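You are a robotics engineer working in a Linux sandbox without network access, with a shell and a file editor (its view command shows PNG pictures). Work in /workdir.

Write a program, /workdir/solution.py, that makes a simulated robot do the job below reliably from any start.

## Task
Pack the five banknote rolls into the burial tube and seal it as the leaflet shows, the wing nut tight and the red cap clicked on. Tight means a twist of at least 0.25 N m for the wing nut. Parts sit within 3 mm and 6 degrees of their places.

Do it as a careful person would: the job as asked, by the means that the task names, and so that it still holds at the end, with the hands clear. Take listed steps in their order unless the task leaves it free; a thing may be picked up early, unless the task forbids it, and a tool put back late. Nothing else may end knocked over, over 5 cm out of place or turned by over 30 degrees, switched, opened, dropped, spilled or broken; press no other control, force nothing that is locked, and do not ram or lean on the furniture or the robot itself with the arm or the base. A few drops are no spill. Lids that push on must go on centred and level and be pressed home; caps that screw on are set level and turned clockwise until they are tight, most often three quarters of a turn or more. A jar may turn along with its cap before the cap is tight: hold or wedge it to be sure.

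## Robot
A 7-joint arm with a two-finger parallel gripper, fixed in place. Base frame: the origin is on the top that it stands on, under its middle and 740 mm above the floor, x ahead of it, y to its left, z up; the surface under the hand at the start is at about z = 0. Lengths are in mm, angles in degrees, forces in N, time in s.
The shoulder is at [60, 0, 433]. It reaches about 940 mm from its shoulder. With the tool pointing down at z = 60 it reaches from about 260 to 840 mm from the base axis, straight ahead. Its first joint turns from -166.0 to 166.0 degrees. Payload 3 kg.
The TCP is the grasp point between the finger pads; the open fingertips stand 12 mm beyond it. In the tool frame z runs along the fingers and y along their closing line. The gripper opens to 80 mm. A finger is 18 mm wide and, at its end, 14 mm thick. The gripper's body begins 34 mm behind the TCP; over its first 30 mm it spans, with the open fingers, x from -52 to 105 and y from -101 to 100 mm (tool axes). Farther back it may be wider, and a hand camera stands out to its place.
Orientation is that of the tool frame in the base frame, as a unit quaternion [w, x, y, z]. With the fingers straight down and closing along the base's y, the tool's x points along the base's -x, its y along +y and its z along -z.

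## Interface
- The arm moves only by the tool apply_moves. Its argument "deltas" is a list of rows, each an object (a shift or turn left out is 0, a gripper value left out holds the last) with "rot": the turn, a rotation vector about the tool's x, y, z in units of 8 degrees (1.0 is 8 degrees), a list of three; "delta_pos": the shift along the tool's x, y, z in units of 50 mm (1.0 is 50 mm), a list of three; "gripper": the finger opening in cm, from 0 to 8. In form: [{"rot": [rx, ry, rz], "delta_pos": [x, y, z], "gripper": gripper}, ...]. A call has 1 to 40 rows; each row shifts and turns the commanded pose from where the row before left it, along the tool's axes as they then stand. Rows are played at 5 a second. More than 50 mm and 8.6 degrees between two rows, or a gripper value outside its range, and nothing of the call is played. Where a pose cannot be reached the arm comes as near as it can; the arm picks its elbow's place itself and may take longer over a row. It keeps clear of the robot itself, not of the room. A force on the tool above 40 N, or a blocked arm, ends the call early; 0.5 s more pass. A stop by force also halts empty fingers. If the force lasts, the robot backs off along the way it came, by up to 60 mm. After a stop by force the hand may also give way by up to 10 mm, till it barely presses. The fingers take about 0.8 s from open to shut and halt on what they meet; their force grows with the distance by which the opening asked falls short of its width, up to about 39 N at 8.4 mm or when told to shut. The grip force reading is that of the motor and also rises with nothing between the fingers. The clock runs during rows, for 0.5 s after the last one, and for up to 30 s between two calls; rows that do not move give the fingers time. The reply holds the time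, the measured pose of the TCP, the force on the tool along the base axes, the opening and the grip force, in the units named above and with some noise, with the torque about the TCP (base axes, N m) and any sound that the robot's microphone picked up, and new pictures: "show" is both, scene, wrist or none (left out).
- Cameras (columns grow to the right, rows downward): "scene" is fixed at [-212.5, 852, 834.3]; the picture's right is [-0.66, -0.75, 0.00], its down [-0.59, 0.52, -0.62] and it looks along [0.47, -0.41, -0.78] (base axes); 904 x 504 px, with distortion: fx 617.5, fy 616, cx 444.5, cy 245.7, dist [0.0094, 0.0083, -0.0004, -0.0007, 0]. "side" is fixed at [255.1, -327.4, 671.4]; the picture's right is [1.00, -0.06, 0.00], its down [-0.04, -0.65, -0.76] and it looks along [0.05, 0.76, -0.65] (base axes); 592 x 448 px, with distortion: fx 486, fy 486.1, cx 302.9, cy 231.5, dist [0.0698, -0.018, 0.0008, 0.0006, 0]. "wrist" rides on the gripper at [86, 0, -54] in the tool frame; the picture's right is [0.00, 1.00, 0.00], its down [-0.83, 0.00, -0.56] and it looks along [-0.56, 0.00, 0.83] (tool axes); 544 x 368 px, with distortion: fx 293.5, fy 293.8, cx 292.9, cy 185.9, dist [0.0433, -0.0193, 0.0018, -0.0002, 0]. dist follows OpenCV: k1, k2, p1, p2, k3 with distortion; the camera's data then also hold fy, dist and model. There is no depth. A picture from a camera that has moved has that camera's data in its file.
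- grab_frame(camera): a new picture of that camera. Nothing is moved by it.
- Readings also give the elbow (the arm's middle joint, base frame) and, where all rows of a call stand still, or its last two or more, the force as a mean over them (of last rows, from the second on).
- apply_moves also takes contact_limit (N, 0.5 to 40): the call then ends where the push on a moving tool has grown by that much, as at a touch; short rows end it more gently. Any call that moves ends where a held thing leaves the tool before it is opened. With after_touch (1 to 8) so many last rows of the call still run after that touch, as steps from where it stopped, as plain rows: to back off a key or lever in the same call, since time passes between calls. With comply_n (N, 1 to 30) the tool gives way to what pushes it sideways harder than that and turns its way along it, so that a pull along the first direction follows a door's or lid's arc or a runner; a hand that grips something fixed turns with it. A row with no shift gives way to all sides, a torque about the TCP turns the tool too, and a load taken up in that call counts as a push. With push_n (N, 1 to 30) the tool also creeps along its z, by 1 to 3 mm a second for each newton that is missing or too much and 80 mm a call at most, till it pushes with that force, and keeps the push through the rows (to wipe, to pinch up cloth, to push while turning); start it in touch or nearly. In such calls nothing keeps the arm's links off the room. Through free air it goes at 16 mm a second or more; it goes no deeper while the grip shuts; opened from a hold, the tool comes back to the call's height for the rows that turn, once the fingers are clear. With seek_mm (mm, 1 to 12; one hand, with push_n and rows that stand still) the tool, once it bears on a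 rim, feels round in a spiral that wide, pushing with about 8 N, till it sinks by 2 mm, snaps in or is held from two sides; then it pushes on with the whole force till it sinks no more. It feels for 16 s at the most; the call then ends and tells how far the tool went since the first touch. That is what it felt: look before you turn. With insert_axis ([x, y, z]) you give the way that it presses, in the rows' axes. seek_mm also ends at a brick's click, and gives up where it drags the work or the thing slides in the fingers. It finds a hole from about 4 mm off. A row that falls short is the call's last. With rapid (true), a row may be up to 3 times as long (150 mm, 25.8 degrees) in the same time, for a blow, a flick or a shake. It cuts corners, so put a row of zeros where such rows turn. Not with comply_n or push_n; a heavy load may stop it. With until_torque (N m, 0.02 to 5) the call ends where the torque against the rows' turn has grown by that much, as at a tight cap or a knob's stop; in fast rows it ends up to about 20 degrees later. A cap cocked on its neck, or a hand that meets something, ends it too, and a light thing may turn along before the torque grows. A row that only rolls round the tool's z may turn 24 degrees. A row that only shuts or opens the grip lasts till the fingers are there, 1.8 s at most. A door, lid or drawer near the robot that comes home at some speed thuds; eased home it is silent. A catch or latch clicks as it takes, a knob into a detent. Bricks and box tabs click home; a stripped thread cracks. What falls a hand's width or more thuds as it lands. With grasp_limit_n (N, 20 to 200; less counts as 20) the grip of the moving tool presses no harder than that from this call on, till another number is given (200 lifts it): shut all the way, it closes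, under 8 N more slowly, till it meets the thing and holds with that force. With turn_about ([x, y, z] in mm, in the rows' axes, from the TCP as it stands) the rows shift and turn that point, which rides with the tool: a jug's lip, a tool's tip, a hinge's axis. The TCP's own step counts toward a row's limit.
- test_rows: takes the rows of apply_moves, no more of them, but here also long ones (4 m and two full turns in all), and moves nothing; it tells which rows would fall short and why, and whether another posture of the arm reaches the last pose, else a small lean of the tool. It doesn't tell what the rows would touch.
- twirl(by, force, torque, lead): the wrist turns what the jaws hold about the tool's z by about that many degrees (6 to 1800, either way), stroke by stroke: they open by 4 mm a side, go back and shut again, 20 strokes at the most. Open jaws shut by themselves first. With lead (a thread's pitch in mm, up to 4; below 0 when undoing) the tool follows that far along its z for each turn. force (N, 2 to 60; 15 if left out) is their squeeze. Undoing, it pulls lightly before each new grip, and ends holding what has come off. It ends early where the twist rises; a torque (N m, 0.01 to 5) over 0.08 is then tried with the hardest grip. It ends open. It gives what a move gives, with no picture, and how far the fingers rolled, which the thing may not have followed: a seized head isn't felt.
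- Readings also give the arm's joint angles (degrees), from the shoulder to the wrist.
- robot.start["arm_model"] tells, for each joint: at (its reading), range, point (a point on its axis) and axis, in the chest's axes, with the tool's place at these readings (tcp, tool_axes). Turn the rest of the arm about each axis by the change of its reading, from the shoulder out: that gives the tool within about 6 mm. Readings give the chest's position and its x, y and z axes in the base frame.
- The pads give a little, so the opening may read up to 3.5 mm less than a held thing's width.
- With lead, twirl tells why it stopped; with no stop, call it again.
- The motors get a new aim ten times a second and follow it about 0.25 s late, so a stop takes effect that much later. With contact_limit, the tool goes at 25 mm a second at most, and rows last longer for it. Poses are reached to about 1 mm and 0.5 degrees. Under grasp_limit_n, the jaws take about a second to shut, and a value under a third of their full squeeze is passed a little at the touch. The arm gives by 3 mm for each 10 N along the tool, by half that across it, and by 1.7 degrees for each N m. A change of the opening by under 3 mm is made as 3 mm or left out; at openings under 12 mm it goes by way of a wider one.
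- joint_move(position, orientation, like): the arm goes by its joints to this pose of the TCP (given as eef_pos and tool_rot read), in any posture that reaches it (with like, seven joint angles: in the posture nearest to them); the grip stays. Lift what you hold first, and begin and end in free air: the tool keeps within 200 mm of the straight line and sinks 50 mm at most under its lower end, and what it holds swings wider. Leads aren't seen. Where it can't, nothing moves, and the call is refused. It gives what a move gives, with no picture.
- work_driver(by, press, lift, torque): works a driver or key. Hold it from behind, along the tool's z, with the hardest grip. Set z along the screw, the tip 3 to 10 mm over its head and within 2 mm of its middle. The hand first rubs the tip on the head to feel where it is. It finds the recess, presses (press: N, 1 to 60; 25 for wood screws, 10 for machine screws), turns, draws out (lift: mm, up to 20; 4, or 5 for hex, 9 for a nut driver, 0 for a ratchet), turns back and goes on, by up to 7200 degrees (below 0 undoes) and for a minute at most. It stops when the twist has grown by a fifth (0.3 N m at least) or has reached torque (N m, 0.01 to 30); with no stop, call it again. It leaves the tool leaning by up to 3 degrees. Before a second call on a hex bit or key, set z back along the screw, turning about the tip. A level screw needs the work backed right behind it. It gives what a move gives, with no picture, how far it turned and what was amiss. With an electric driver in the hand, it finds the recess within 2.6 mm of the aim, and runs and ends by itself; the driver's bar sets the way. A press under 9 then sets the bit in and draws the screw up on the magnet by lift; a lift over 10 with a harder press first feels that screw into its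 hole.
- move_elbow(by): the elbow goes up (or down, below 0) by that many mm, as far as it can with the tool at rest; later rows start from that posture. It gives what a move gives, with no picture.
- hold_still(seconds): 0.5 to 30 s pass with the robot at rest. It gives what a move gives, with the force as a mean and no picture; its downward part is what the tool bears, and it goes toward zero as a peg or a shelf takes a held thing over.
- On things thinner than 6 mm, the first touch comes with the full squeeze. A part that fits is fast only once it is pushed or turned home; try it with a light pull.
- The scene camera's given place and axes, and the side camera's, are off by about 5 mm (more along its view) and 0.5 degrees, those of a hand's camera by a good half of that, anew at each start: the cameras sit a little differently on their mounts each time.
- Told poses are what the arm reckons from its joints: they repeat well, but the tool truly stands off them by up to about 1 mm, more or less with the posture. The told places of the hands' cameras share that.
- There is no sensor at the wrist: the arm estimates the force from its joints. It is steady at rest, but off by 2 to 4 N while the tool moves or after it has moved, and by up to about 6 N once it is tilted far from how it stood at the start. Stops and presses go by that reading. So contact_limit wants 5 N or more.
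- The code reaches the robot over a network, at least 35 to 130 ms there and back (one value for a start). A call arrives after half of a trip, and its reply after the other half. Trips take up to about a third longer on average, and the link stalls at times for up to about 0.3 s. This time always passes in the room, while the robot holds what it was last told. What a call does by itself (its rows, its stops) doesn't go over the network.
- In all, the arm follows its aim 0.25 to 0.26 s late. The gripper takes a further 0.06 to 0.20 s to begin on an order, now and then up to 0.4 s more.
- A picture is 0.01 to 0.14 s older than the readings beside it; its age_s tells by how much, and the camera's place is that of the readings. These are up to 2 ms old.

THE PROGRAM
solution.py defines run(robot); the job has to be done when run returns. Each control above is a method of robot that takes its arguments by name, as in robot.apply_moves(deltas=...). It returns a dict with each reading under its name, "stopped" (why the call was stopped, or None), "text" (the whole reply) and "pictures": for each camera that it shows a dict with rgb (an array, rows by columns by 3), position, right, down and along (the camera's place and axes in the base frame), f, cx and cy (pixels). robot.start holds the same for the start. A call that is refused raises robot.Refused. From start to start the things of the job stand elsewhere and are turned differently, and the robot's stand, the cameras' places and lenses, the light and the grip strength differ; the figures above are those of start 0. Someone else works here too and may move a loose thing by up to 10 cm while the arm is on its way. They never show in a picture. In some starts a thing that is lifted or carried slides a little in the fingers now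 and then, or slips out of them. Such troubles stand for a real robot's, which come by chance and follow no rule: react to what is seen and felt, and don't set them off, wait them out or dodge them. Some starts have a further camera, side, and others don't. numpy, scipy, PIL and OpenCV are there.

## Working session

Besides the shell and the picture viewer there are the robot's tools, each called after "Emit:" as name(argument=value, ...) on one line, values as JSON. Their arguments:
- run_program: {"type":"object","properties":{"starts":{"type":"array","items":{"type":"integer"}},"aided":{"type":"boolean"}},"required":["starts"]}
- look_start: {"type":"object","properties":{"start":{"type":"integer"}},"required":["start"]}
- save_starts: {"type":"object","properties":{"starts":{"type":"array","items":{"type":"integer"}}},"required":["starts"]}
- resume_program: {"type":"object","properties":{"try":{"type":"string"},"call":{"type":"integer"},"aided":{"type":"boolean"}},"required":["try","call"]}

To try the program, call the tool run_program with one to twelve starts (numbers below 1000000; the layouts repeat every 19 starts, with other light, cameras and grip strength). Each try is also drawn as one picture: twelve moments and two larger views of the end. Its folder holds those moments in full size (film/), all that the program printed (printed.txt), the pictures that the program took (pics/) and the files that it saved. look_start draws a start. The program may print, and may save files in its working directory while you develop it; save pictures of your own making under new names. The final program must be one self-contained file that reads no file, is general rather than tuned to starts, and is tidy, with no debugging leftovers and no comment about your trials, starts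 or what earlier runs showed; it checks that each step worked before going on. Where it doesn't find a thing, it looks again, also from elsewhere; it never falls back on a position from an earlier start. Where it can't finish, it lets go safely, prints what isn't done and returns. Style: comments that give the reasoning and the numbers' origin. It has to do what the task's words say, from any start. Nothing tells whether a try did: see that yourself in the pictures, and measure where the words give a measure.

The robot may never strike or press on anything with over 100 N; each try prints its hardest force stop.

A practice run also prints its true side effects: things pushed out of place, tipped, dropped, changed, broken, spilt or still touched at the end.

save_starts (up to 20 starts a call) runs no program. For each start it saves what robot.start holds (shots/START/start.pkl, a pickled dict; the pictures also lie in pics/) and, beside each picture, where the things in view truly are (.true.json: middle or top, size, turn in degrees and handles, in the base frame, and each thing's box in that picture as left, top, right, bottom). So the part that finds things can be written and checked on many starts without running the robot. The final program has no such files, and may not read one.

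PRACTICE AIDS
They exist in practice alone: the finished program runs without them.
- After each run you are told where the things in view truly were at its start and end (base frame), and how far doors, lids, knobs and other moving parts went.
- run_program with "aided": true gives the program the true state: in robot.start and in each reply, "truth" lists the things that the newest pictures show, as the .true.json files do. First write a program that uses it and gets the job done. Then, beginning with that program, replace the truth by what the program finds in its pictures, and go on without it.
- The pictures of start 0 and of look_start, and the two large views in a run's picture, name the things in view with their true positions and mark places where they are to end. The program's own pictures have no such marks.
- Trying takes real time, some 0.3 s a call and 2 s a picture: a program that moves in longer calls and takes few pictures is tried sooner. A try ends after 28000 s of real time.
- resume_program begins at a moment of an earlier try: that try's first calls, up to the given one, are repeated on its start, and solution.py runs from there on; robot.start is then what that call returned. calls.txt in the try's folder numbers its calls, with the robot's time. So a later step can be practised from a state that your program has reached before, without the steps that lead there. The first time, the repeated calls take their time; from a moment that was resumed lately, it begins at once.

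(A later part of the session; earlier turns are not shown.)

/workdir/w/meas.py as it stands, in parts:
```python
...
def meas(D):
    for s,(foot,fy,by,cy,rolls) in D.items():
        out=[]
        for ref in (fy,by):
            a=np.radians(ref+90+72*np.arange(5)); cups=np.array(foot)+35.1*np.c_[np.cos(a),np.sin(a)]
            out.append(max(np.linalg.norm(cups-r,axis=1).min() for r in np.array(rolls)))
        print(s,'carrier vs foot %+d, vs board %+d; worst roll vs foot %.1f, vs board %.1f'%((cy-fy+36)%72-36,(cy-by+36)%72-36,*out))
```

Emit:
run_program(starts=[174,175,176,177,178,179,180,181,182,183,184,185])

```text
start 174: the program ran to its end; ended at 966 s after 467 calls; force stops 0; side effects: none; picture: runs/056_start174/film.png
truly, at the start (base frame, mm): seal ring middle [388.0, 210.0, 17.0], turned -90.0 degrees; drying puck middle [236.0, 10.0, 15.0], turned -41.0 degrees; roll carrier middle [240.0, 220.0, 32.0], turned -90.0 degrees; orange banknote roll middle [509.0, 302.0, 12.0], turned 90.0 degrees; orange banknote roll middle [357.0, 386.0, 41.0], turned -147.0 degrees; orange banknote roll middle [294.0, 370.0, 41.0], turned -90.0 degrees; orange banknote roll middle [180.0, 371.0, 41.0], turned 57.0 degrees; orange banknote roll middle [240.0, 393.0, 41.0], turned 44.0 degrees; drain pipe middle [388.0, -110.0, 63.0], turned -90.0 degrees; tube lid middle [240.0, -125.0, 24.0], turned -90.0 degrees; sealing washer middle [290.0, -297.0, 13.0], turned -118.0 degrees; wing nut middle [197.0, -329.0, 8.0], turned 13.0 degrees; rod cap middle [434.0, -292.0, 16.0], turned 170.0 degrees; burial tube leaflet middle [583.0, 50.0, 133.0], turned -90.0 degrees; tube foot middle [348.0, 50.0, 101.0], turned -90.0 degrees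; green parts board middle [318.0, 50.0, 8.0], turned -90.0 degrees
truly, at the end (base frame, mm): seal ring middle [348.0, 50.0, 21.0], turned -132.0 degrees; drying puck middle [348.0, 49.0, 39.0], turned 171.0 degrees; roll carrier middle [347.0, 50.0, 70.0], turned -90.0 degrees; orange banknote roll middle [382.0, 50.0, 83.0], turned 170.0 degrees; orange banknote roll middle [319.0, 30.0, 83.0], turned 83.0 degrees; orange banknote roll middle [319.0, 71.0, 83.0], turned -39.0 degrees; drain pipe middle [348.0, 50.0, 79.0], turned -70.0 degrees; tube lid middle [347.0, 50.0, 140.0], turned -53.0 degrees; sealing washer middle [347.0, 50.0, 160.0], turned -65.0 degrees; wing nut middle [348.0, 50.0, 176.0], turned 111.0 degrees; rod cap middle [348.0, 50.0, 197.0], turned 60.0 degrees; tube foot middle [348.0, 50.0, 101.0], turned -91.0 degrees; green parts board middle [318.0, 50.0, 8.0], turned -90.0 degrees; burial tube leaflet middle [583.0, 50.0, 133.0], turned -90.0 degrees
Trouble with the puck: the hand did not arrive (stopped in row 7: the held thing left the tool; the commanded pose is now the measured one).
Trouble with the roll: the roll is not where it was.
The nut resists with 0.65 N m.
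The cap has clicked.
The tube is packed and sealed.

start 175: the program ran to its end; ended at 870 s after 411 calls; force stops 0; side effects: none; picture: runs/056_start175/film.png
truly, at the start (base frame, mm): seal ring middle [388.0, 160.0, 17.0], turned -90.0 degrees; drying puck middle [226.0, -51.0, 15.0], turned 175.0 degrees; roll carrier middle [240.0, 170.0, 32.0], turned -90.0 degrees; orange banknote roll middle [286.0, 392.0, 12.0], turned -8.0 degrees; orange banknote roll middle [373.0, 295.0, 41.0], turned -90.0 degrees; orange banknote roll middle [318.0, 295.0, 41.0], turned -90.0 degrees; orange banknote roll middle [361.0, 349.0, 41.0], turned -147.0 degrees; orange banknote roll middle [377.0, 398.0, 12.0], turned 2.0 degrees; drain pipe middle [375.0, -185.0, 63.0], turned 9.0 degrees; tube lid middle [240.0, -175.0, 24.0], turned -90.0 degrees; sealing washer middle [387.0, -295.0, 13.0], turned -113.0 degrees; wing nut middle [495.0, -330.0, 9.0], turned 85.0 degrees; rod cap middle [209.0, -385.0, 7.0], turned -1.0 degrees; burial tube leaflet middle [583.0, 0.0, 133.0], turned -90.0 degrees; tube foot middle [348.0, 0.0, 101.0], turned -90.0 degrees; green parts board middle [318.0, 0.0, 8.0], turned -90.0 degrees
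truly, at the end (base frame, mm): seal ring middle [348.0, 1.0, 21.0], turned -140.0 degrees; drying puck middle [347.0, 0.0, 39.0], turned -153.0 degrees; roll carrier middle [347.0, 0.0, 70.0], turned -91.0 degrees; orange banknote roll middle [357.0, -33.0, 83.0], turned 97.0 degrees; orange banknote roll middle [359.0, 34.0, 83.0], turned -110.0 degrees; orange banknote roll middle [318.0, -20.0, 83.0], turned 89.0 degrees; orange banknote roll middle [319.0, 21.0, 83.0], turned -109.0 degrees; orange banknote roll middle [382.0, 0.0, 83.0], turned 47.0 degrees; drain pipe middle [348.0, 1.0, 79.0], turned 29.0 degrees; tube lid middle [348.0, 0.0, 140.0], turned -50.0 degrees; sealing washer middle [347.0, 0.0, 160.0], turned -80.0 degrees; wing nut middle [348.0, 0.0, 176.0], turned -149.0 degrees; rod cap middle [348.0, 0.0, 197.0], turned 109.0 degrees; tube foot middle [348.0, 0.0, 101.0], turned -91.0 degrees; green parts board middle [318.0, 0.0, 8.0], turned -90.0 degrees; burial tube leaflet middle [583.0, 0.0, 133.0], turned -90.0 degrees
Trouble with the puck: the puck is not where it was.
The nut resists with 0.61 N m.
The cap has clicked.
The tube is packed and sealed.

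start 176: the program ran to its end; ended at 896 s after 426 calls; force stops 0; side effects: none; picture: runs/056_start176/film.png
truly, at the start (base frame, mm): seal ring middle [387.0, -161.0, 17.0], turned -135.0 degrees; drying puck middle [221.0, -122.0, 15.0], turned -139.0 degrees; roll carrier middle [290.0, -50.0, 32.0], turned -135.0 degrees; orange banknote roll middle [503.0, -141.0, 41.0], turned 40.0 degrees; orange banknote roll middle [520.0, 45.0, 12.0], turned 136.0 degrees; orange banknote roll middle [602.0, -133.0, 12.0], turned -131.0 degrees; orange banknote roll middle [393.0, 90.0, 41.0], turned -39.0 degrees; orange banknote roll middle [516.0, -41.0, 41.0], turned -118.0 degrees; drain pipe middle [175.0, -368.0, 63.0], turned 38.0 degrees; tube lid middle [46.0, -293.0, 24.0], turned -135.0 degrees; sealing washer middle [-116.0, -397.0, 9.0], turned 60.0 degrees; wing nut middle [98.0, -551.0, 19.0], turned 125.0 degrees; rod cap middle [13.0, -504.0, 16.0], turned -154.0 degrees; tube foot middle [246.0, -246.0, 101.0], turned -135.0 degrees; green parts board middle [225.0, -225.0, 8.0], turned -135.0 degrees; burial tube leaflet middle [412.0, -412.0, 133.0], turned -135.0 degrees
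truly, at the end (base frame, mm): seal ring middle [246.0, -246.0, 21.0], turned 152.0 degrees; drying puck middle [246.0, -246.0, 39.0], turned -6.0 degrees; roll carrier middle [246.0, -247.0, 70.0], turned -135.0 degrees; orange banknote roll middle [277.0, -231.0, 83.0], turned 95.0 degrees; orange banknote roll middle [230.0, -278.0, 83.0], turned 98.0 degrees; orange banknote roll middle [271.0, -271.0, 83.0], turned 119.0 degrees; orange banknote roll middle [240.0, -212.0, 83.0], turned -4.0 degrees; orange banknote roll middle [212.0, -242.0, 83.0], turned 107.0 degrees; drain pipe middle [246.0, -246.0, 79.0], turned 63.0 degrees; tube lid middle [246.0, -247.0, 140.0], turned -120.0 degrees; sealing washer middle [246.0, -246.0, 160.0], turned -45.0 degrees; wing nut middle [246.0, -246.0, 176.0], turned -179.0 degrees; rod cap middle [246.0, -246.0, 197.0], turned -86.0 degrees; tube foot middle [246.0, -246.0, 101.0], turned -136.0 degrees; green parts board middle [225.0, -225.0, 8.0], turned -135.0 degrees; burial tube leaflet middle [412.0, -412.0, 133.0], turned -135.0 degrees
The nut resists with 0.60 N m.
The cap has clicked.
The tube is packed and sealed.

start 177: the program ran to its end; ended at 793 s after 405 calls; force stops 0; side effects: none; picture: runs/056_start177/film.png
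truly, at the start (base frame, mm): seal ring middle [388.0, 210.0, 17.0], turned -90.0 degrees; drying puck middle [218.0, 120.0, 15.0], turned -90.0 degrees; roll carrier middle [240.0, 220.0, 32.0], turned -90.0 degrees; orange banknote roll middle [465.0, 385.0, 41.0], turned 9.0 degrees; orange banknote roll middle [373.0, 345.0, 41.0], turned -90.0 degrees; orange banknote roll middle [320.0, 382.0, 41.0], turned 22.0 degrees; orange banknote roll middle [262.0, 377.0, 41.0], turned 33.0 degrees; orange banknote roll middle [170.0, 345.0, 41.0], turned 18.0 degrees; drain pipe middle [388.0, -121.0, 63.0], turned -139.0 degrees; tube lid middle [240.0, -125.0, 24.0], turned -90.0 degrees; sealing washer middle [262.0, -305.0, 11.0], turned 112.0 degrees; wing nut middle [441.0, -285.0, 19.0], turned 178.0 degrees; rod cap middle [317.0, -297.0, 15.0], turned 17.0 degrees; tube foot middle [348.0, 50.0, 101.0], turned -90.0 degrees; green parts board middle [318.0, 50.0, 8.0], turned -90.0 degrees; burial tube leaflet middle [583.0, 50.0, 133.0], turned -90.0 degrees
truly, at the end (base frame, mm): seal ring middle [348.0, 50.0, 21.0], turned -130.0 degrees; drying puck middle [348.0, 50.0, 39.0], turned -131.0 degrees; roll carrier middle [348.0, 51.0, 70.0], turned -90.0 degrees; orange banknote roll middle [383.0, 51.0, 83.0], turned -32.0 degrees; orange banknote roll middle [319.0, 71.0, 83.0], turned 0.0 degrees; orange banknote roll middle [359.0, 84.0, 83.0], turned -8.0 degrees; orange banknote roll middle [359.0, 18.0, 83.0], turned -49.0 degrees; drain pipe middle [348.0, 50.0, 79.0], turned -148.0 degrees; tube lid middle [348.0, 50.0, 140.0], turned -71.0 degrees; sealing washer middle [347.0, 50.0, 160.0], turned 11.0 degrees; wing nut middle [348.0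, 50.0, 176.0], turned -134.0 degrees; rod cap middle [348.0, 50.0, 197.0], turned -5.0 degrees; tube foot middle [348.0, 50.0, 101.0], turned -91.0 degrees; green parts board middle [318.0, 50.0, 8.0], turned -90.0 degrees; burial tube leaflet middle [583.0, 50.0, 133.0], turned -90.0 degrees
The nut resists with 0.81 N m.
The cap has clicked.
The tube is packed and sealed.

start 178: the program ran to its end; ended at 910 s after 439 calls; force stops 0; side effects: none; picture: runs/056_start178/film.png
truly, at the start (base frame, mm): seal ring middle [388.0, 560.0, 17.0], turned -90.0 degrees; drying puck middle [233.0, 464.0, 15.0], turned -40.0 degrees; roll carrier middle [240.0, 570.0, 32.0], turned -90.0 degrees; orange banknote roll middle [425.0, 729.0, 41.0], turned 170.0 degrees; orange banknote roll middle [455.0, 661.0, 41.0], turned -3.0 degrees; orange banknote roll middle [295.0, 737.0, 41.0], turned 123.0 degrees; orange banknote roll middle [132.0, 699.0, 12.0], turned -91.0 degrees; orange banknote roll middle [215.0, 801.0, 12.0], turned 0.0 degrees; drain pipe middle [388.0, 240.0, 63.0], turned -90.0 degrees; tube lid middle [240.0, 225.0, 24.0], turned -90.0 degrees; sealing washer middle [386.0, 47.0, 11.0], turned 30.0 degrees; wing nut middle [450.0, 39.0, 14.0], turned -110.0 degrees; rod cap middle [293.0, 60.0, 16.0], turned -101.0 degrees; tube foot middle [348.0, 400.0, 101.0], turned -90.0 degrees; green parts board middle [318.0, 400.0, 8.0], turned -90.0 degrees; burial tube leaflet middle [583.0, 400.0, 133.0], turned -90.0 degrees
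truly, at the end (base frame, mm): seal ring middle [348.0, 400.0, 21.0], turned -110.0 degrees; drying puck middle [348.0, 400.0, 39.0], turned 12.0 degrees; roll carrier middle [348.0, 399.0, 70.0], turned -162.0 degrees; orange banknote roll middle [320.0, 421.0, 83.0], turned -40.0 degrees; orange banknote roll middle [358.0, 366.0, 83.0], turned 117.0 degrees; orange banknote roll middle [319.0, 379.0, 83.0], turned -168.0 degrees; orange banknote roll middle [382.0, 399.0, 83.0], turned 16.0 degrees; orange banknote roll middle [359.0, 432.0, 83.0], turned 148.0 degrees; drain pipe middle [348.0, 400.0, 79.0], turned -101.0 degrees; tube lid middle [348.0, 400.0, 140.0], turned -71.0 degrees; sealing washer middle [348.0, 400.0, 160.0], turned -174.0 degrees; wing nut middle [348.0, 400.0, 176.0], turned 168.0 degrees; rod cap middle [348.0, 400.0, 197.0], turned -73.0 degrees; tube foot middle [348.0, 400.0, 101.0], turned -90.0 degrees; green parts board middle [318.0, 400.0, 8.0], turned -90.0 degrees; burial tube leaflet middle [583.0, 400.0, 133.0], turned -90.0 degrees
Trouble with the washer: there is no room to take the washer.
The nut resists with 0.67 N m.
The cap has clicked.
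The tube is packed and sealed.

start 179: the program ran to its end; ended at 835 s after 400 calls; force stops 0; side effects: none; picture: runs/056_start179/film.png
truly, at the start (base frame, mm): seal ring middle [388.0, 460.0, 17.0], turned -90.0 degrees; drying puck middle [218.0, 370.0, 15.0], turned -90.0 degrees; roll carrier middle [240.0, 470.0, 32.0], turned -90.0 degrees; orange banknote roll middle [124.0, 622.0, 12.0], turned 91.0 degrees; orange banknote roll middle [508.0, 555.0, 12.0], turned -92.0 degrees; orange banknote roll middle [370.0, 649.0, 41.0], turned 121.0 degrees; orange banknote roll middle [300.0, 643.0, 41.0], turned -22.0 degrees; orange banknote roll middle [478.0, 660.0, 33.0], turned 29.0 degrees; drain pipe middle [388.0, 140.0, 63.0], turned -90.0 degrees; tube lid middle [240.0, 125.0, 24.0], turned -90.0 degrees; sealing washer middle [370.0, 5.0, 13.0], turned 135.0 degrees; wing nut middle [442.0, 52.0, 19.0], turned 3.0 degrees; rod cap middle [349.0, -49.0, 16.0], turned -1.0 degrees; green parts board middle [318.0, 300.0, 8.0], turned -90.0 degrees; tube foot middle [348.0, 300.0, 101.0], turned -90.0 degrees
truly, at the end (base frame, mm): seal ring middle [347.0, 300.0, 21.0], turned -121.0 degrees; drying puck middle [348.0, 300.0, 39.0], turned -110.0 degrees; roll carrier middle [347.0, 300.0, 70.0], turned -91.0 degrees; orange banknote roll middle [382.0, 300.0, 83.0], turned 127.0 degrees; orange banknote roll middle [358.0, 334.0, 83.0], turned 126.0 degrees; orange banknote roll middle [319.0, 280.0, 83.0], turned 71.0 degrees; orange banknote roll middle [358.0, 268.0, 83.0], turned 69.0 degrees; orange banknote roll middle [319.0, 321.0, 83.0], turned -121.0 degrees; drain pipe middle [348.0, 300.0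, 79.0], turned -71.0 degrees; tube lid middle [348.0, 300.0, 140.0], turned -81.0 degrees; sealing washer middle [348.0, 300.0, 160.0], turned -179.0 degrees; wing nut middle [348.0, 300.0, 176.0], turned -19.0 degrees; rod cap middle [348.0, 300.0, 197.0], turned 56.0 degrees; tube foot middle [348.0, 300.0, 101.0], turned -90.0 degrees; green parts board middle [318.0, 300.0, 8.0], turned -90.0 degrees; burial tube leaflet middle [583.0, 300.0, 133.0], turned -90.0 degrees
The nut resists with 0.52 N m.
The cap has clicked.
The tube is packed and sealed.

start 180: the program ran to its end; ended at 832 s after 394 calls; force stops 0; side effects: none; picture: runs/056_start180/film.png
truly, at the start (base frame, mm): seal ring middle [388.0, 160.0, 17.0], turned -90.0 degrees; drying puck middle [218.0, 70.0, 15.0], turned -90.0 degrees; roll carrier middle [240.0, 170.0, 32.0], turned -90.0 degrees; orange banknote roll middle [367.0, 341.0, 41.0], turned 82.0 degrees; orange banknote roll middle [191.0, 340.0, 41.0], turned 172.0 degrees; orange banknote roll middle [448.0, 342.0, 41.0], turned -77.0 degrees; orange banknote roll middle [312.0, 400.0, 12.0], turned 177.0 degrees; orange banknote roll middle [208.0, 295.0, 41.0], turned -90.0 degrees; drain pipe middle [395.0, -186.0, 63.0], turned 11.0 degrees; tube lid middle [240.0, -175.0, 24.0], turned -90.0 degrees; sealing washer middle [313.0, -338.0, 13.0], turned -41.0 degrees; wing nut middle [366.0, -327.0, 19.0], turned 89.0 degrees; rod cap middle [466.0, -304.0, 16.0], turned 128.0 degrees; burial tube leaflet middle [583.0, 0.0, 133.0], turned -90.0 degrees; tube foot middle [348.0, 0.0, 101.0], turned -90.0 degrees; green parts board middle [318.0, 0.0, 8.0], turned -90.0 degrees
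truly, at the end (base frame, mm): seal ring middle [348.0, 0.0, 21.0], turned -142.0 degrees; drying puck middle [348.0, 0.0, 39.0], turned -91.0 degrees; roll carrier middle [347.0, 0.0, 70.0], turned -89.0 degrees; orange banknote roll middle [358.0, 33.0, 83.0], turned 53.0 degrees; orange banknote roll middle [319.0, 20.0, 83.0], turned -167.0 degrees; orange banknote roll middle [359.0, -34.0, 83.0], turned -136.0 degrees; orange banknote roll middle [382.0, 0.0, 83.0], turned -45.0 degrees; orange banknote roll middle [320.0, -21.0, 83.0], turned 150.0 degrees; drain pipe middle [348.0, 0.0, 79.0], turned 21.0 degrees; tube lid middle [347.0, 1.0, 140.0], turned -50.0 degrees; sealing washer middle [348.0, 0.0, 160.0], turned 8.0 degrees; wing nut middle [348.0, 0.0, 176.0], turned 37.0 degrees; rod cap middle [348.0, 0.0, 197.0], turned -57.0 degrees; tube foot middle [348.0, 0.0, 101.0], turned -91.0 degrees; green parts board middle [318.0, 0.0, 8.0], turned -90.0 degrees; burial tube leaflet middle [583.0, 0.0, 133.0], turned -90.0 degrees
Trouble with the carrier: the carrier is not between the fingers.
The nut resists with 0.52 N m.
The cap has clicked.
The tube is packed and sealed.

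start 181: the program ran to its end; ended at 881 s after 419 calls; force stops 0; side effects: none; picture: runs/056_start181/film.png
truly, at the start (base frame, mm): seal ring middle [458.0, -91.0, 17.0], turned -135.0 degrees; drying puck middle [247.0, -79.0, 15.0], turned -154.0 degrees; roll carrier middle [361.0, 21.0, 32.0], turned -135.0 degrees; orange banknote roll middle [681.0, 22.0, 12.0], turned 134.0 degrees; orange banknote roll middle [532.0, 49.0, 41.0], turned -78.0 degrees; orange banknote roll middle [598.0, 29.0, 41.0], turned 97.0 degrees; orange banknote roll middle [593.0, 106.0, 12.0], turned -44.0 degrees; orange banknote roll middle [470.0, 152.0, 41.0], turned 124.0 degrees; drain pipe middle [232.0, -317.0, 63.0], turned -135.0 degrees; tube lid middle [117.0, -223.0, 24.0], turned -135.0 degrees; sealing washer middle [134.0, -458.0, 13.0], turned -147.0 degrees; wing nut middle [-24.0, -297.0, 19.0], turned 8.0 degrees; rod cap middle [60.0, -373.0, 16.0], turned 163.0 degrees; burial tube leaflet middle [483.0, -341.0, 133.0], turned -135.0 degrees; tube foot middle [317.0, -175.0, 101.0], turned -135.0 degrees; green parts board middle [296.0, -154.0, 8.0], turned -135.0 degrees
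truly, at the end (base frame, mm): seal ring middle [317.0, -175.0, 21.0], turned 161.0 degrees; drying puck middle [317.0, -176.0, 39.0], turned 152.0 degrees; roll carrier middle [317.0, -175.0, 70.0], turned -136.0 degrees; orange banknote roll middle [341.0, -200.0, 83.0], turned -126.0 degrees; orange banknote roll middle [301.0, -206.0, 83.0], turned -156.0 degrees; orange banknote roll middle [312.0, -140.0, 83.0], turned -165.0 degrees; orange banknote roll middle [348.0, -160.0, 83.0], turned 39.0 degrees; drain pipe middle [317.0, -175.0, 79.0], turned -111.0 degrees; tube lid middle [317.0, -175.0, 140.0], turned -101.0 degrees; sealing washer middle [317.0, -175.0, 160.0], turned -101.0 degrees; wing nut middle [317.0, -175.0, 176.0], turned 13.0 degrees; rod cap middle [317.0, -175.0, 197.0], turned -87.0 degrees; tube foot middle [317.0, -175.0, 101.0], turned -136.0 degrees; green parts board middle [296.0, -154.0, 8.0], turned -135.0 degrees; burial tube leaflet middle [483.0, -341.0, 133.0], turned -135.0 degrees
Trouble with the roll: the hand did not arrive (stopped in row 5: the held thing left the tool; the commanded pose is now the measured one).
Trouble with the pipe: the pipe is not where it was.
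The nut resists with 0.50 N m.
The cap has clicked.
The tube is packed and sealed.

start 182: the program ran to its end; ended at 859 s after 423 calls; force stops 0; side effects: none; picture: runs/056_start182/film.png
truly, at the start (base frame, mm): seal ring middle [388.0, 160.0, 17.0], turned -90.0 degrees; drying puck middle [218.0, 70.0, 15.0], turned -90.0 degrees; roll carrier middle [240.0, 170.0, 32.0], turned -90.0 degrees; orange banknote roll middle [405.0, 346.0, 41.0], turned -45.0 degrees; orange banknote roll middle [277.0, 340.0, 41.0], turned -144.0 degrees; orange banknote roll middle [323.0, 327.0, 41.0], turned -176.0 degrees; orange banknote roll middle [512.0, 259.0, 12.0], turned 90.0 degrees; orange banknote roll middle [244.0, 395.0, 12.0], turned 178.0 degrees; drain pipe middle [388.0, -160.0, 63.0], turned -90.0 degrees; tube lid middle [240.0, -175.0, 24.0], turned -90.0 degrees; sealing washer middle [207.0, -297.0, 13.0], turned -179.0 degrees; wing nut middle [370.0, -327.0, 19.0], turned 2.0 degrees; rod cap middle [186.0, -336.0, 16.0], turned 24.0 degrees; burial tube leaflet middle [583.0, 0.0, 133.0], turned -90.0 degrees; tube foot middle [348.0, 0.0, 101.0], turned -90.0 degrees; green parts board middle [318.0, 0.0, 8.0], turned -90.0 degrees
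truly, at the end (base frame, mm): seal ring middle [348.0, -1.0, 21.0], turned -142.0 degrees; drying puck middle [348.0, 0.0, 39.0], turned -90.0 degrees; roll carrier middle [348.0, 0.0, 70.0], turned -91.0 degrees; orange banknote roll middle [359.0, -33.0, 83.0], turned -108.0 degrees; orange banknote roll middle [321.0, 21.0, 83.0], turned -166.0 degrees; orange banknote roll middle [320.0, -20.0, 83.0], turned 44.0 degrees; orange banknote roll middle [382.0, 0.0, 83.0], turned -147.0 degrees; orange banknote roll middle [360.0, 34.0, 83.0], turned -30.0 degrees; drain pipe middle [348.0, 0.0, 79.0], turned -72.0 degrees; tube lid middle [348.0, -1.0, 140.0], turned -41.0 degrees; sealing washer middle [348.0, 1.0, 160.0], turned -127.0 degrees; wing nut middle [348.0, 0.0, 176.0], turned 26.0 degrees; rod cap middle [348.0, 0.0, 197.0], turned -53.0 degrees; tube foot middle [348.0, 0.0, 101.0], turned -91.0 degrees; green parts board middle [318.0, 0.0, 8.0], turned -90.0 degrees; burial tube leaflet middle [583.0, 0.0, 133.0], turned -90.0 degrees
Trouble with the puck: the puck is not where it was.
The nut resists with 0.79 N m.
The cap has clicked.
The tube is packed and sealed.

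start 183: the program ran to its end; ended at 933 s after 425 calls; force stops 0; side effects: none; picture: runs/056_start183/film.png
truly, at the start (base frame, mm): seal ring middle [388.0, 160.0, 17.0], turned -90.0 degrees; drying puck middle [218.0, 70.0, 15.0], turned -90.0 degrees; roll carrier middle [240.0, 170.0, 32.0], turned -90.0 degrees; orange banknote roll middle [208.0, 296.0, 41.0], turned 88.0 degrees; orange banknote roll middle [286.0, 394.0, 12.0], turned 0.0 degrees; orange banknote roll middle [342.0, 318.0, 41.0], turned -40.0 degrees; orange banknote roll middle [196.0, 344.0, 41.0], turned 3.0 degrees; orange banknote roll middle [440.0, 342.0, 41.0], turned -27.0 degrees; drain pipe middle [388.0, -160.0, 63.0], turned -90.0 degrees; tube lid middle [240.0, -175.0, 24.0], turned -90.0 degrees; sealing washer middle [413.0, -295.0, 13.0], turned -90.0 degrees; wing nut middle [393.0, -349.0, 19.0], turned -113.0 degrees; rod cap middle [480.0, -265.0, 7.0], turned 0.0 degrees; burial tube leaflet middle [582.0, 17.0, 133.0], turned -89.0 degrees; tube foot middle [348.0, 0.0, 101.0], turned -90.0 degrees; green parts board middle [318.0, 0.0, 8.0], turned -90.0 degrees
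truly, at the end (base frame, mm): seal ring middle [349.0, 0.0, 21.0], turned -162.0 degrees; drying puck middle [348.0, 1.0, 39.0], turned -111.0 degrees; roll carrier middle [347.0, 0.0, 70.0], turned -90.0 degrees; orange banknote roll middle [318.0, 21.0, 83.0], turned -161.0 degrees; orange banknote roll middle [382.0, 0.0, 83.0], turned 125.0 degrees; orange banknote roll middle [359.0, -32.0, 83.0], turned -160.0 degrees; orange banknote roll middle [320.0, -20.0, 83.0], turned -157.0 degrees; orange banknote roll middle [358.0, 33.0, 83.0], turned -41.0 degrees; drain pipe middle [347.0, 0.0, 79.0], turned -60.0 degrees; tube lid middle [348.0, 0.0, 140.0], turned -70.0 degrees; sealing washer middle [348.0, 0.0, 160.0], turned -56.0 degrees; wing nut middle [348.0, 0.0, 176.0], turned -154.0 degrees; rod cap middle [348.0, 0.0, 197.0], turned -30.0 degrees; tube foot middle [348.0, 0.0, 101.0], turned -91.0 degrees; green parts board middle [318.0, 0.0, 8.0], turned -90.0 degrees; burial tube leaflet middle [582.0, 17.0, 133.0], turned -89.0 degrees
Trouble with the roll: the arm was stopped on its way (the held thing left the tool; the commanded pose is now the measured one).
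Trouble with the washer: the hand did not arrive (stopped in row 7: the held thing left the tool; the commanded pose is now the measured one).
The nut resists with 0.63 N m.
The cap has clicked.
The tube is packed and sealed.

start 184: the program ran to its end; ended at 838 s after 397 calls; force stops 0; side effects: none; picture: runs/056_start184/film.png
truly, at the start (base frame, mm): seal ring middle [388.0, -40.0, 17.0], turned -90.0 degrees; drying puck middle [218.0, -130.0, 15.0], turned -90.0 degrees; roll carrier middle [240.0, -30.0, 32.0], turned -90.0 degrees; orange banknote roll middle [428.0, 95.0, 41.0], turned -90.0 degrees; orange banknote roll middle [398.0, 139.0, 41.0], turned -93.0 degrees; orange banknote roll middle [356.0, 196.0, 12.0], turned 179.0 degrees; orange banknote roll middle [307.0, 130.0, 41.0], turned 85.0 degrees; orange banknote roll middle [525.0, 63.0, 12.0], turned -80.0 degrees; drain pipe middle [388.0, -360.0, 63.0], turned -90.0 degrees; tube lid middle [240.0, -375.0, 24.0], turned -90.0 degrees; sealing washer middle [375.0, -539.0, 13.0], turned -90.0 degrees; wing nut middle [294.0, -528.0, 19.0], turned 148.0 degrees; rod cap middle [265.0, -595.0, 8.0], turned -52.0 degrees; tube foot middle [348.0, -200.0, 101.0], turned -90.0 degrees; green parts board middle [318.0, -200.0, 8.0], turned -90.0 degrees; burial tube leaflet middle [583.0, -200.0, 133.0], turned -90.0 degrees
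truly, at the end (base frame, mm): seal ring middle [348.0, -200.0, 21.0], turned 179.0 degrees; drying puck middle [348.0, -201.0, 39.0], turned -60.0 degrees; roll carrier middle [347.0, -200.0, 70.0], turned -88.0 degrees; orange banknote roll middle [319.0, -180.0, 83.0], turned -10.0 degrees; orange banknote roll middle [320.0, -222.0, 83.0], turned 157.0 degrees; orange banknote roll middle [359.0, -233.0, 83.0], turned -106.0 degrees; orange banknote roll middle [357.0, -166.0, 83.0], turned 85.0 degrees; orange banknote roll middle [382.0, -199.0, 83.0], turned 141.0 degrees; drain pipe middle [348.0, -200.0, 79.0], turned -100.0 degrees; tube lid middle [349.0, -200.0, 140.0], turned -51.0 degrees; sealing washer middle [348.0, -200.0, 160.0], turned -68.0 degrees; wing nut middle [348.0, -200.0, 176.0], turned 153.0 degrees; rod cap middle [348.0, -200.0, 197.0], turned -47.0 degrees; tube foot middle [348.0, -200.0, 101.0], turned -91.0 degrees; green parts board middle [318.0, -200.0, 8.0], turned -90.0 degrees; burial tube leaflet middle [583.0, -200.0, 133.0], turned -90.0 degrees
The nut resists with 0.57 N m.
The cap has clicked.
The tube is packed and sealed.

start 185: the program ran to its end; ended at 1172 s after 498 calls; force stops 0; side effects: none; picture: runs/056_start185/film.png
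truly, at the start (base frame, mm): seal ring middle [388.0, 210.0, 17.0], turned -90.0 degrees; drying puck middle [218.0, 120.0, 15.0], turned -90.0 degrees; roll carrier middle [240.0, 220.0, 32.0], turned -90.0 degrees; orange banknote roll middle [115.0, 348.0, 12.0], turned 90.0 degrees; orange banknote roll middle [467.0, 295.0, 41.0], turned 12.0 degrees; orange banknote roll middle [346.0, 351.0, 41.0], turned 34.0 degrees; orange banknote roll middle [399.0, 382.0, 41.0], turned 80.0 degrees; orange banknote roll middle [285.0, 434.0, 12.0], turned -7.0 degrees; drain pipe middle [397.0, -97.0, 63.0], turned -17.0 degrees; tube lid middle [240.0, -125.0, 24.0], turned -90.0 degrees; sealing washer middle [267.0, -299.0, 13.0], turned -157.0 degrees; wing nut middle [402.0, -248.0, 19.0], turned 84.0 degrees; rod cap middle [454.0, -268.0, 15.0], turned -97.0 degrees; burial tube leaflet middle [583.0, 50.0, 133.0], turned -90.0 degrees; tube foot middle [348.0, 50.0, 101.0], turned -90.0 degrees; green parts board middle [318.0, 50.0, 8.0], turned -90.0 degrees
truly, at the end (base frame, mm): seal ring middle [348.0, 51.0, 21.0], turned -130.0 degrees; drying puck middle [347.0, 50.0, 39.0], turned -81.0 degrees; roll carrier middle [349.0, 50.0, 70.0], turned -90.0 degrees; orange banknote roll middle [359.0, 84.0, 83.0], turned 106.0 degrees; orange banknote roll middle [320.0, 71.0, 83.0], turned 30.0 degrees; orange banknote roll middle [384.0, 50.0, 83.0], turned -78.0 degrees; orange banknote roll middle [320.0, 30.0, 83.0], turned -60.0 degrees; orange banknote roll middle [360.0, 17.0, 83.0], turned 42.0 degrees; drain pipe middle [348.0, 50.0, 79.0], turned 4.0 degrees; tube lid middle [349.0, 50.0, 140.0], turned -51.0 degrees; sealing washer middle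 [349.0, 50.0, 160.0], turned -100.0 degrees; wing nut middle [348.0, 50.0, 176.0], turned 60.0 degrees; rod cap middle [348.0, 50.0, 197.0], turned -89.0 degrees; tube foot middle [348.0, 50.0, 101.0], turned -91.0 degrees; green parts board middle [318.0, 50.0, 8.0], turned -90.0 degrees; burial tube leaflet middle [583.0, 50.0, 133.0], turned -90.0 degrees
Trouble with the roll: the hand did not arrive (stopped in row 7: the held thing left the tool; the commanded pose is now the measured one).
Trouble with the roll: the hand did not arrive (stopped in row 4: the held thing left the tool; the commanded pose is now the measured one).
The nut resists with 0.66 N m.
The cap has clicked.
The tube is packed and sealed.
```

```bash
cd /workdir && cat w/t70.py; cat w/meas.py; ls runs/056_start174 runs/056_start174/pics | head -20
```

```text
from off import *
ims=[];N=[];C=[]
for s in range(150,162):
    b=bench_from(48,s); F=wfiles(48,s); p=b.foot.T[:2,3]; out=[]
    for f in F:
        d=json.load(open(f[:-4]+'.json')); r=np.array([*p,70])-d['position']; n=int(f.split('/')[-1][:3])
        if abs(norm(r)-260)<3 and unit(r)@d['along']>.9999 and 100<n: best=f
        eye=np.array(d['position'])
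        if n>300 and abs(d['along'][2]+.83)<.01 and abs(norm(eye[:2]-p)-86)<5 and 275<eye[2]<295:
            b.built=[Thing(SHAPES[k],b.foot.T@shift(Z*SEATS[k])) for k in ('ring','puck','carrier','pipe','lid','washer','nut')]
            v=wview(f,b,80); b.look=lambda **k:v; got={}
            b.trace=lambda what,**k: got.update(k) if what=='nut' else None
            try: b.watch_nut()
            except Trouble: pass
            out.append((n,round(float(got['merit']),2),round(float(got['found'].T[2,3]-got['thing'].T[2,3]),1))); C.append((s,f))
            if s==151: N.append(draw(v,[got['found']],b.screens(b.built[-1]),zoom=got['found'],size=300))
    ims.append(best); print(s,out)
mos(ims,'m2.png',6,1,(190,90,400,290)); mos(N,'m.png',4,gain=False); pickle.dump(C,open('nutpics.pkl','wb'))
import numpy as np
def meas(D):
    for s,(foot,fy,by,cy,rolls) in D.items():
        out=[]
        for ref in (fy,by):
            a=np.radians(ref+90+72*np.arange(5)); cups=np.array(foot)+35.1*np.c_[np.cos(a),np.sin(a)]
            out.append(max(np.linalg.norm(cups-r,axis=1).min() for r in np.array(rolls)))
        print(s,'carrier vs foot %+d, vs board %+d; worst roll vs foot %.1f, vs board %.1f'%((cy-fy+36)%72-36,(cy-by+36)%72-36,*out))
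runs/056_start174:
calls.txt
film
film.png
pics
printed.txt
solution.py

runs/056_start174/pics:
000_scene.json
000_scene.png
000_side.json
000_side.png
000_wrist.json
000_wrist.png
002_wrist.json
002_wrist.png
004_wrist.json
004_wrist.png
007_wrist.json
```

```bash
cd /workdir/w && sed -e 's/range(150,162)/range(174,186)/; s/(48,s)/(56,s)/g; s/s==151/s==181/' t70.py > t80.py && time python3 t80.py && python3 - <<'EOF'
from meas import meas
meas({174:((348,50),-91,-90,-90,[(382,50),(319,30),(319,71)]),
175:((348,0),-91,-90,-91,[(357,-33),(359,34),(318,-20),(319,21),(382,0)]),
176:((246,-246),-136,-135,-135,[(277,-231),(230,-278),(271,-271),(240,-212),(212,-242)]),
177:((348,50),-91,-90,-90,[(383,51),(319,71),(359,84),(359,18)]),
178:((348,400),-90,-90,-162,[(320,421),(358,366),(319,379),(382,399),(359,432)]),
179:((348,300),-90,-90,-91,[(382,300),(358,334),(319,280),(358,268),(319,321)]),
180:((348,0),-91,-90,-89,[(358,33),(319,20),(359,-34),(382,0),(320,-21)]),
181:((317,-175),-136,-135,-136,[(341,-200),(301,-206),(312,-140),(348,-160)]),
182:((348,0),-91,-90,-91,[(359,-33),(321,21),(320,-20),(382,0),(360,34)]),
183:((348,0),-91,-90,-90,[(318,21),(382,0),(359,-32),(320,-20),(358,33)]),
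184:((348,-200),-91,-90,-88,[(319,-180),(320,-222),(359,-233),(357,-166),(382,-199)]),
185:((348,50),-91,-90,-90,[(359,84),(320,71),(384,50),(320,30),(360,17)])})
EOF
```

```text
174 [(390, 0.4, 7.2), (481, 0.32, 0.1)]
175 [(346, 0.46, 7.5), (421, 0.42, 0.7)]
176 [(354, 0.4, 8.6), (435, 0.36, 0.6)]
177 [(301, 0.46, 8.2), (412, 0.38, 0.5)]
178 [(346, 0.39, 7.7), (442, 0.38, 1.2)]
179 [(318, 0.0, -2.2), (327, 0.35, 8.3), (408, 0.33, 1.4)]
180 [(322, 0.4, 8.1), (405, 0.39, 1.9)]
181 [(352, 0.4, 7.5), (430, 0.36, 0.6)]
182 [(347, 0.4, 8.4), (433, 0.4, 1.1)]
183 [(353, 0.39, 8.2), (433, 0.41, 0.8)]
184 [(324, 0.0, -2.0), (333, 0.39, 7.7), (335, 0.4, 8.0), (412, 0.4, 0.7)]
185 [(423, 0.46, 8.4), (515, 0.36, -0.6)]
174 carrier vs foot +1, vs board +0; worst roll vs foot 1.3, vs board 1.1
175 carrier vs foot +0, vs board -1; worst roll vs foot 1.4, vs board 1.9
176 carrier vs foot +1, vs board +0; worst roll vs foot 2.2, vs board 1.6
177 carrier vs foot +1, vs board +0; worst roll vs foot 1.7, vs board 1.4
178 carrier vs foot +0, vs board +0; worst roll vs foot 1.5, vs board 1.5
179 carrier vs foot -1, vs board -1; worst roll vs foot 1.6, vs board 1.6
180 carrier vs foot +2, vs board +1; worst roll vs foot 1.5, vs board 1.1
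181 carrier vs foot +0, vs board -1; worst roll vs foot 0.7, vs board 1.0
182 carrier vs foot +0, vs board -1; worst roll vs foot 1.3, vs board 1.4
183 carrier vs foot +1, vs board +0; worst roll vs foot 2.0, vs board 1.6
184 carrier vs foot +3, vs board +2; worst roll vs foot 2.6, vs board 1.9
185 carrier vs foot +1, vs board +0; worst roll vs foot 1.8, vs board 1.2
real	0m31.915s
user	0m35.880s
sys	0m0.779s
```

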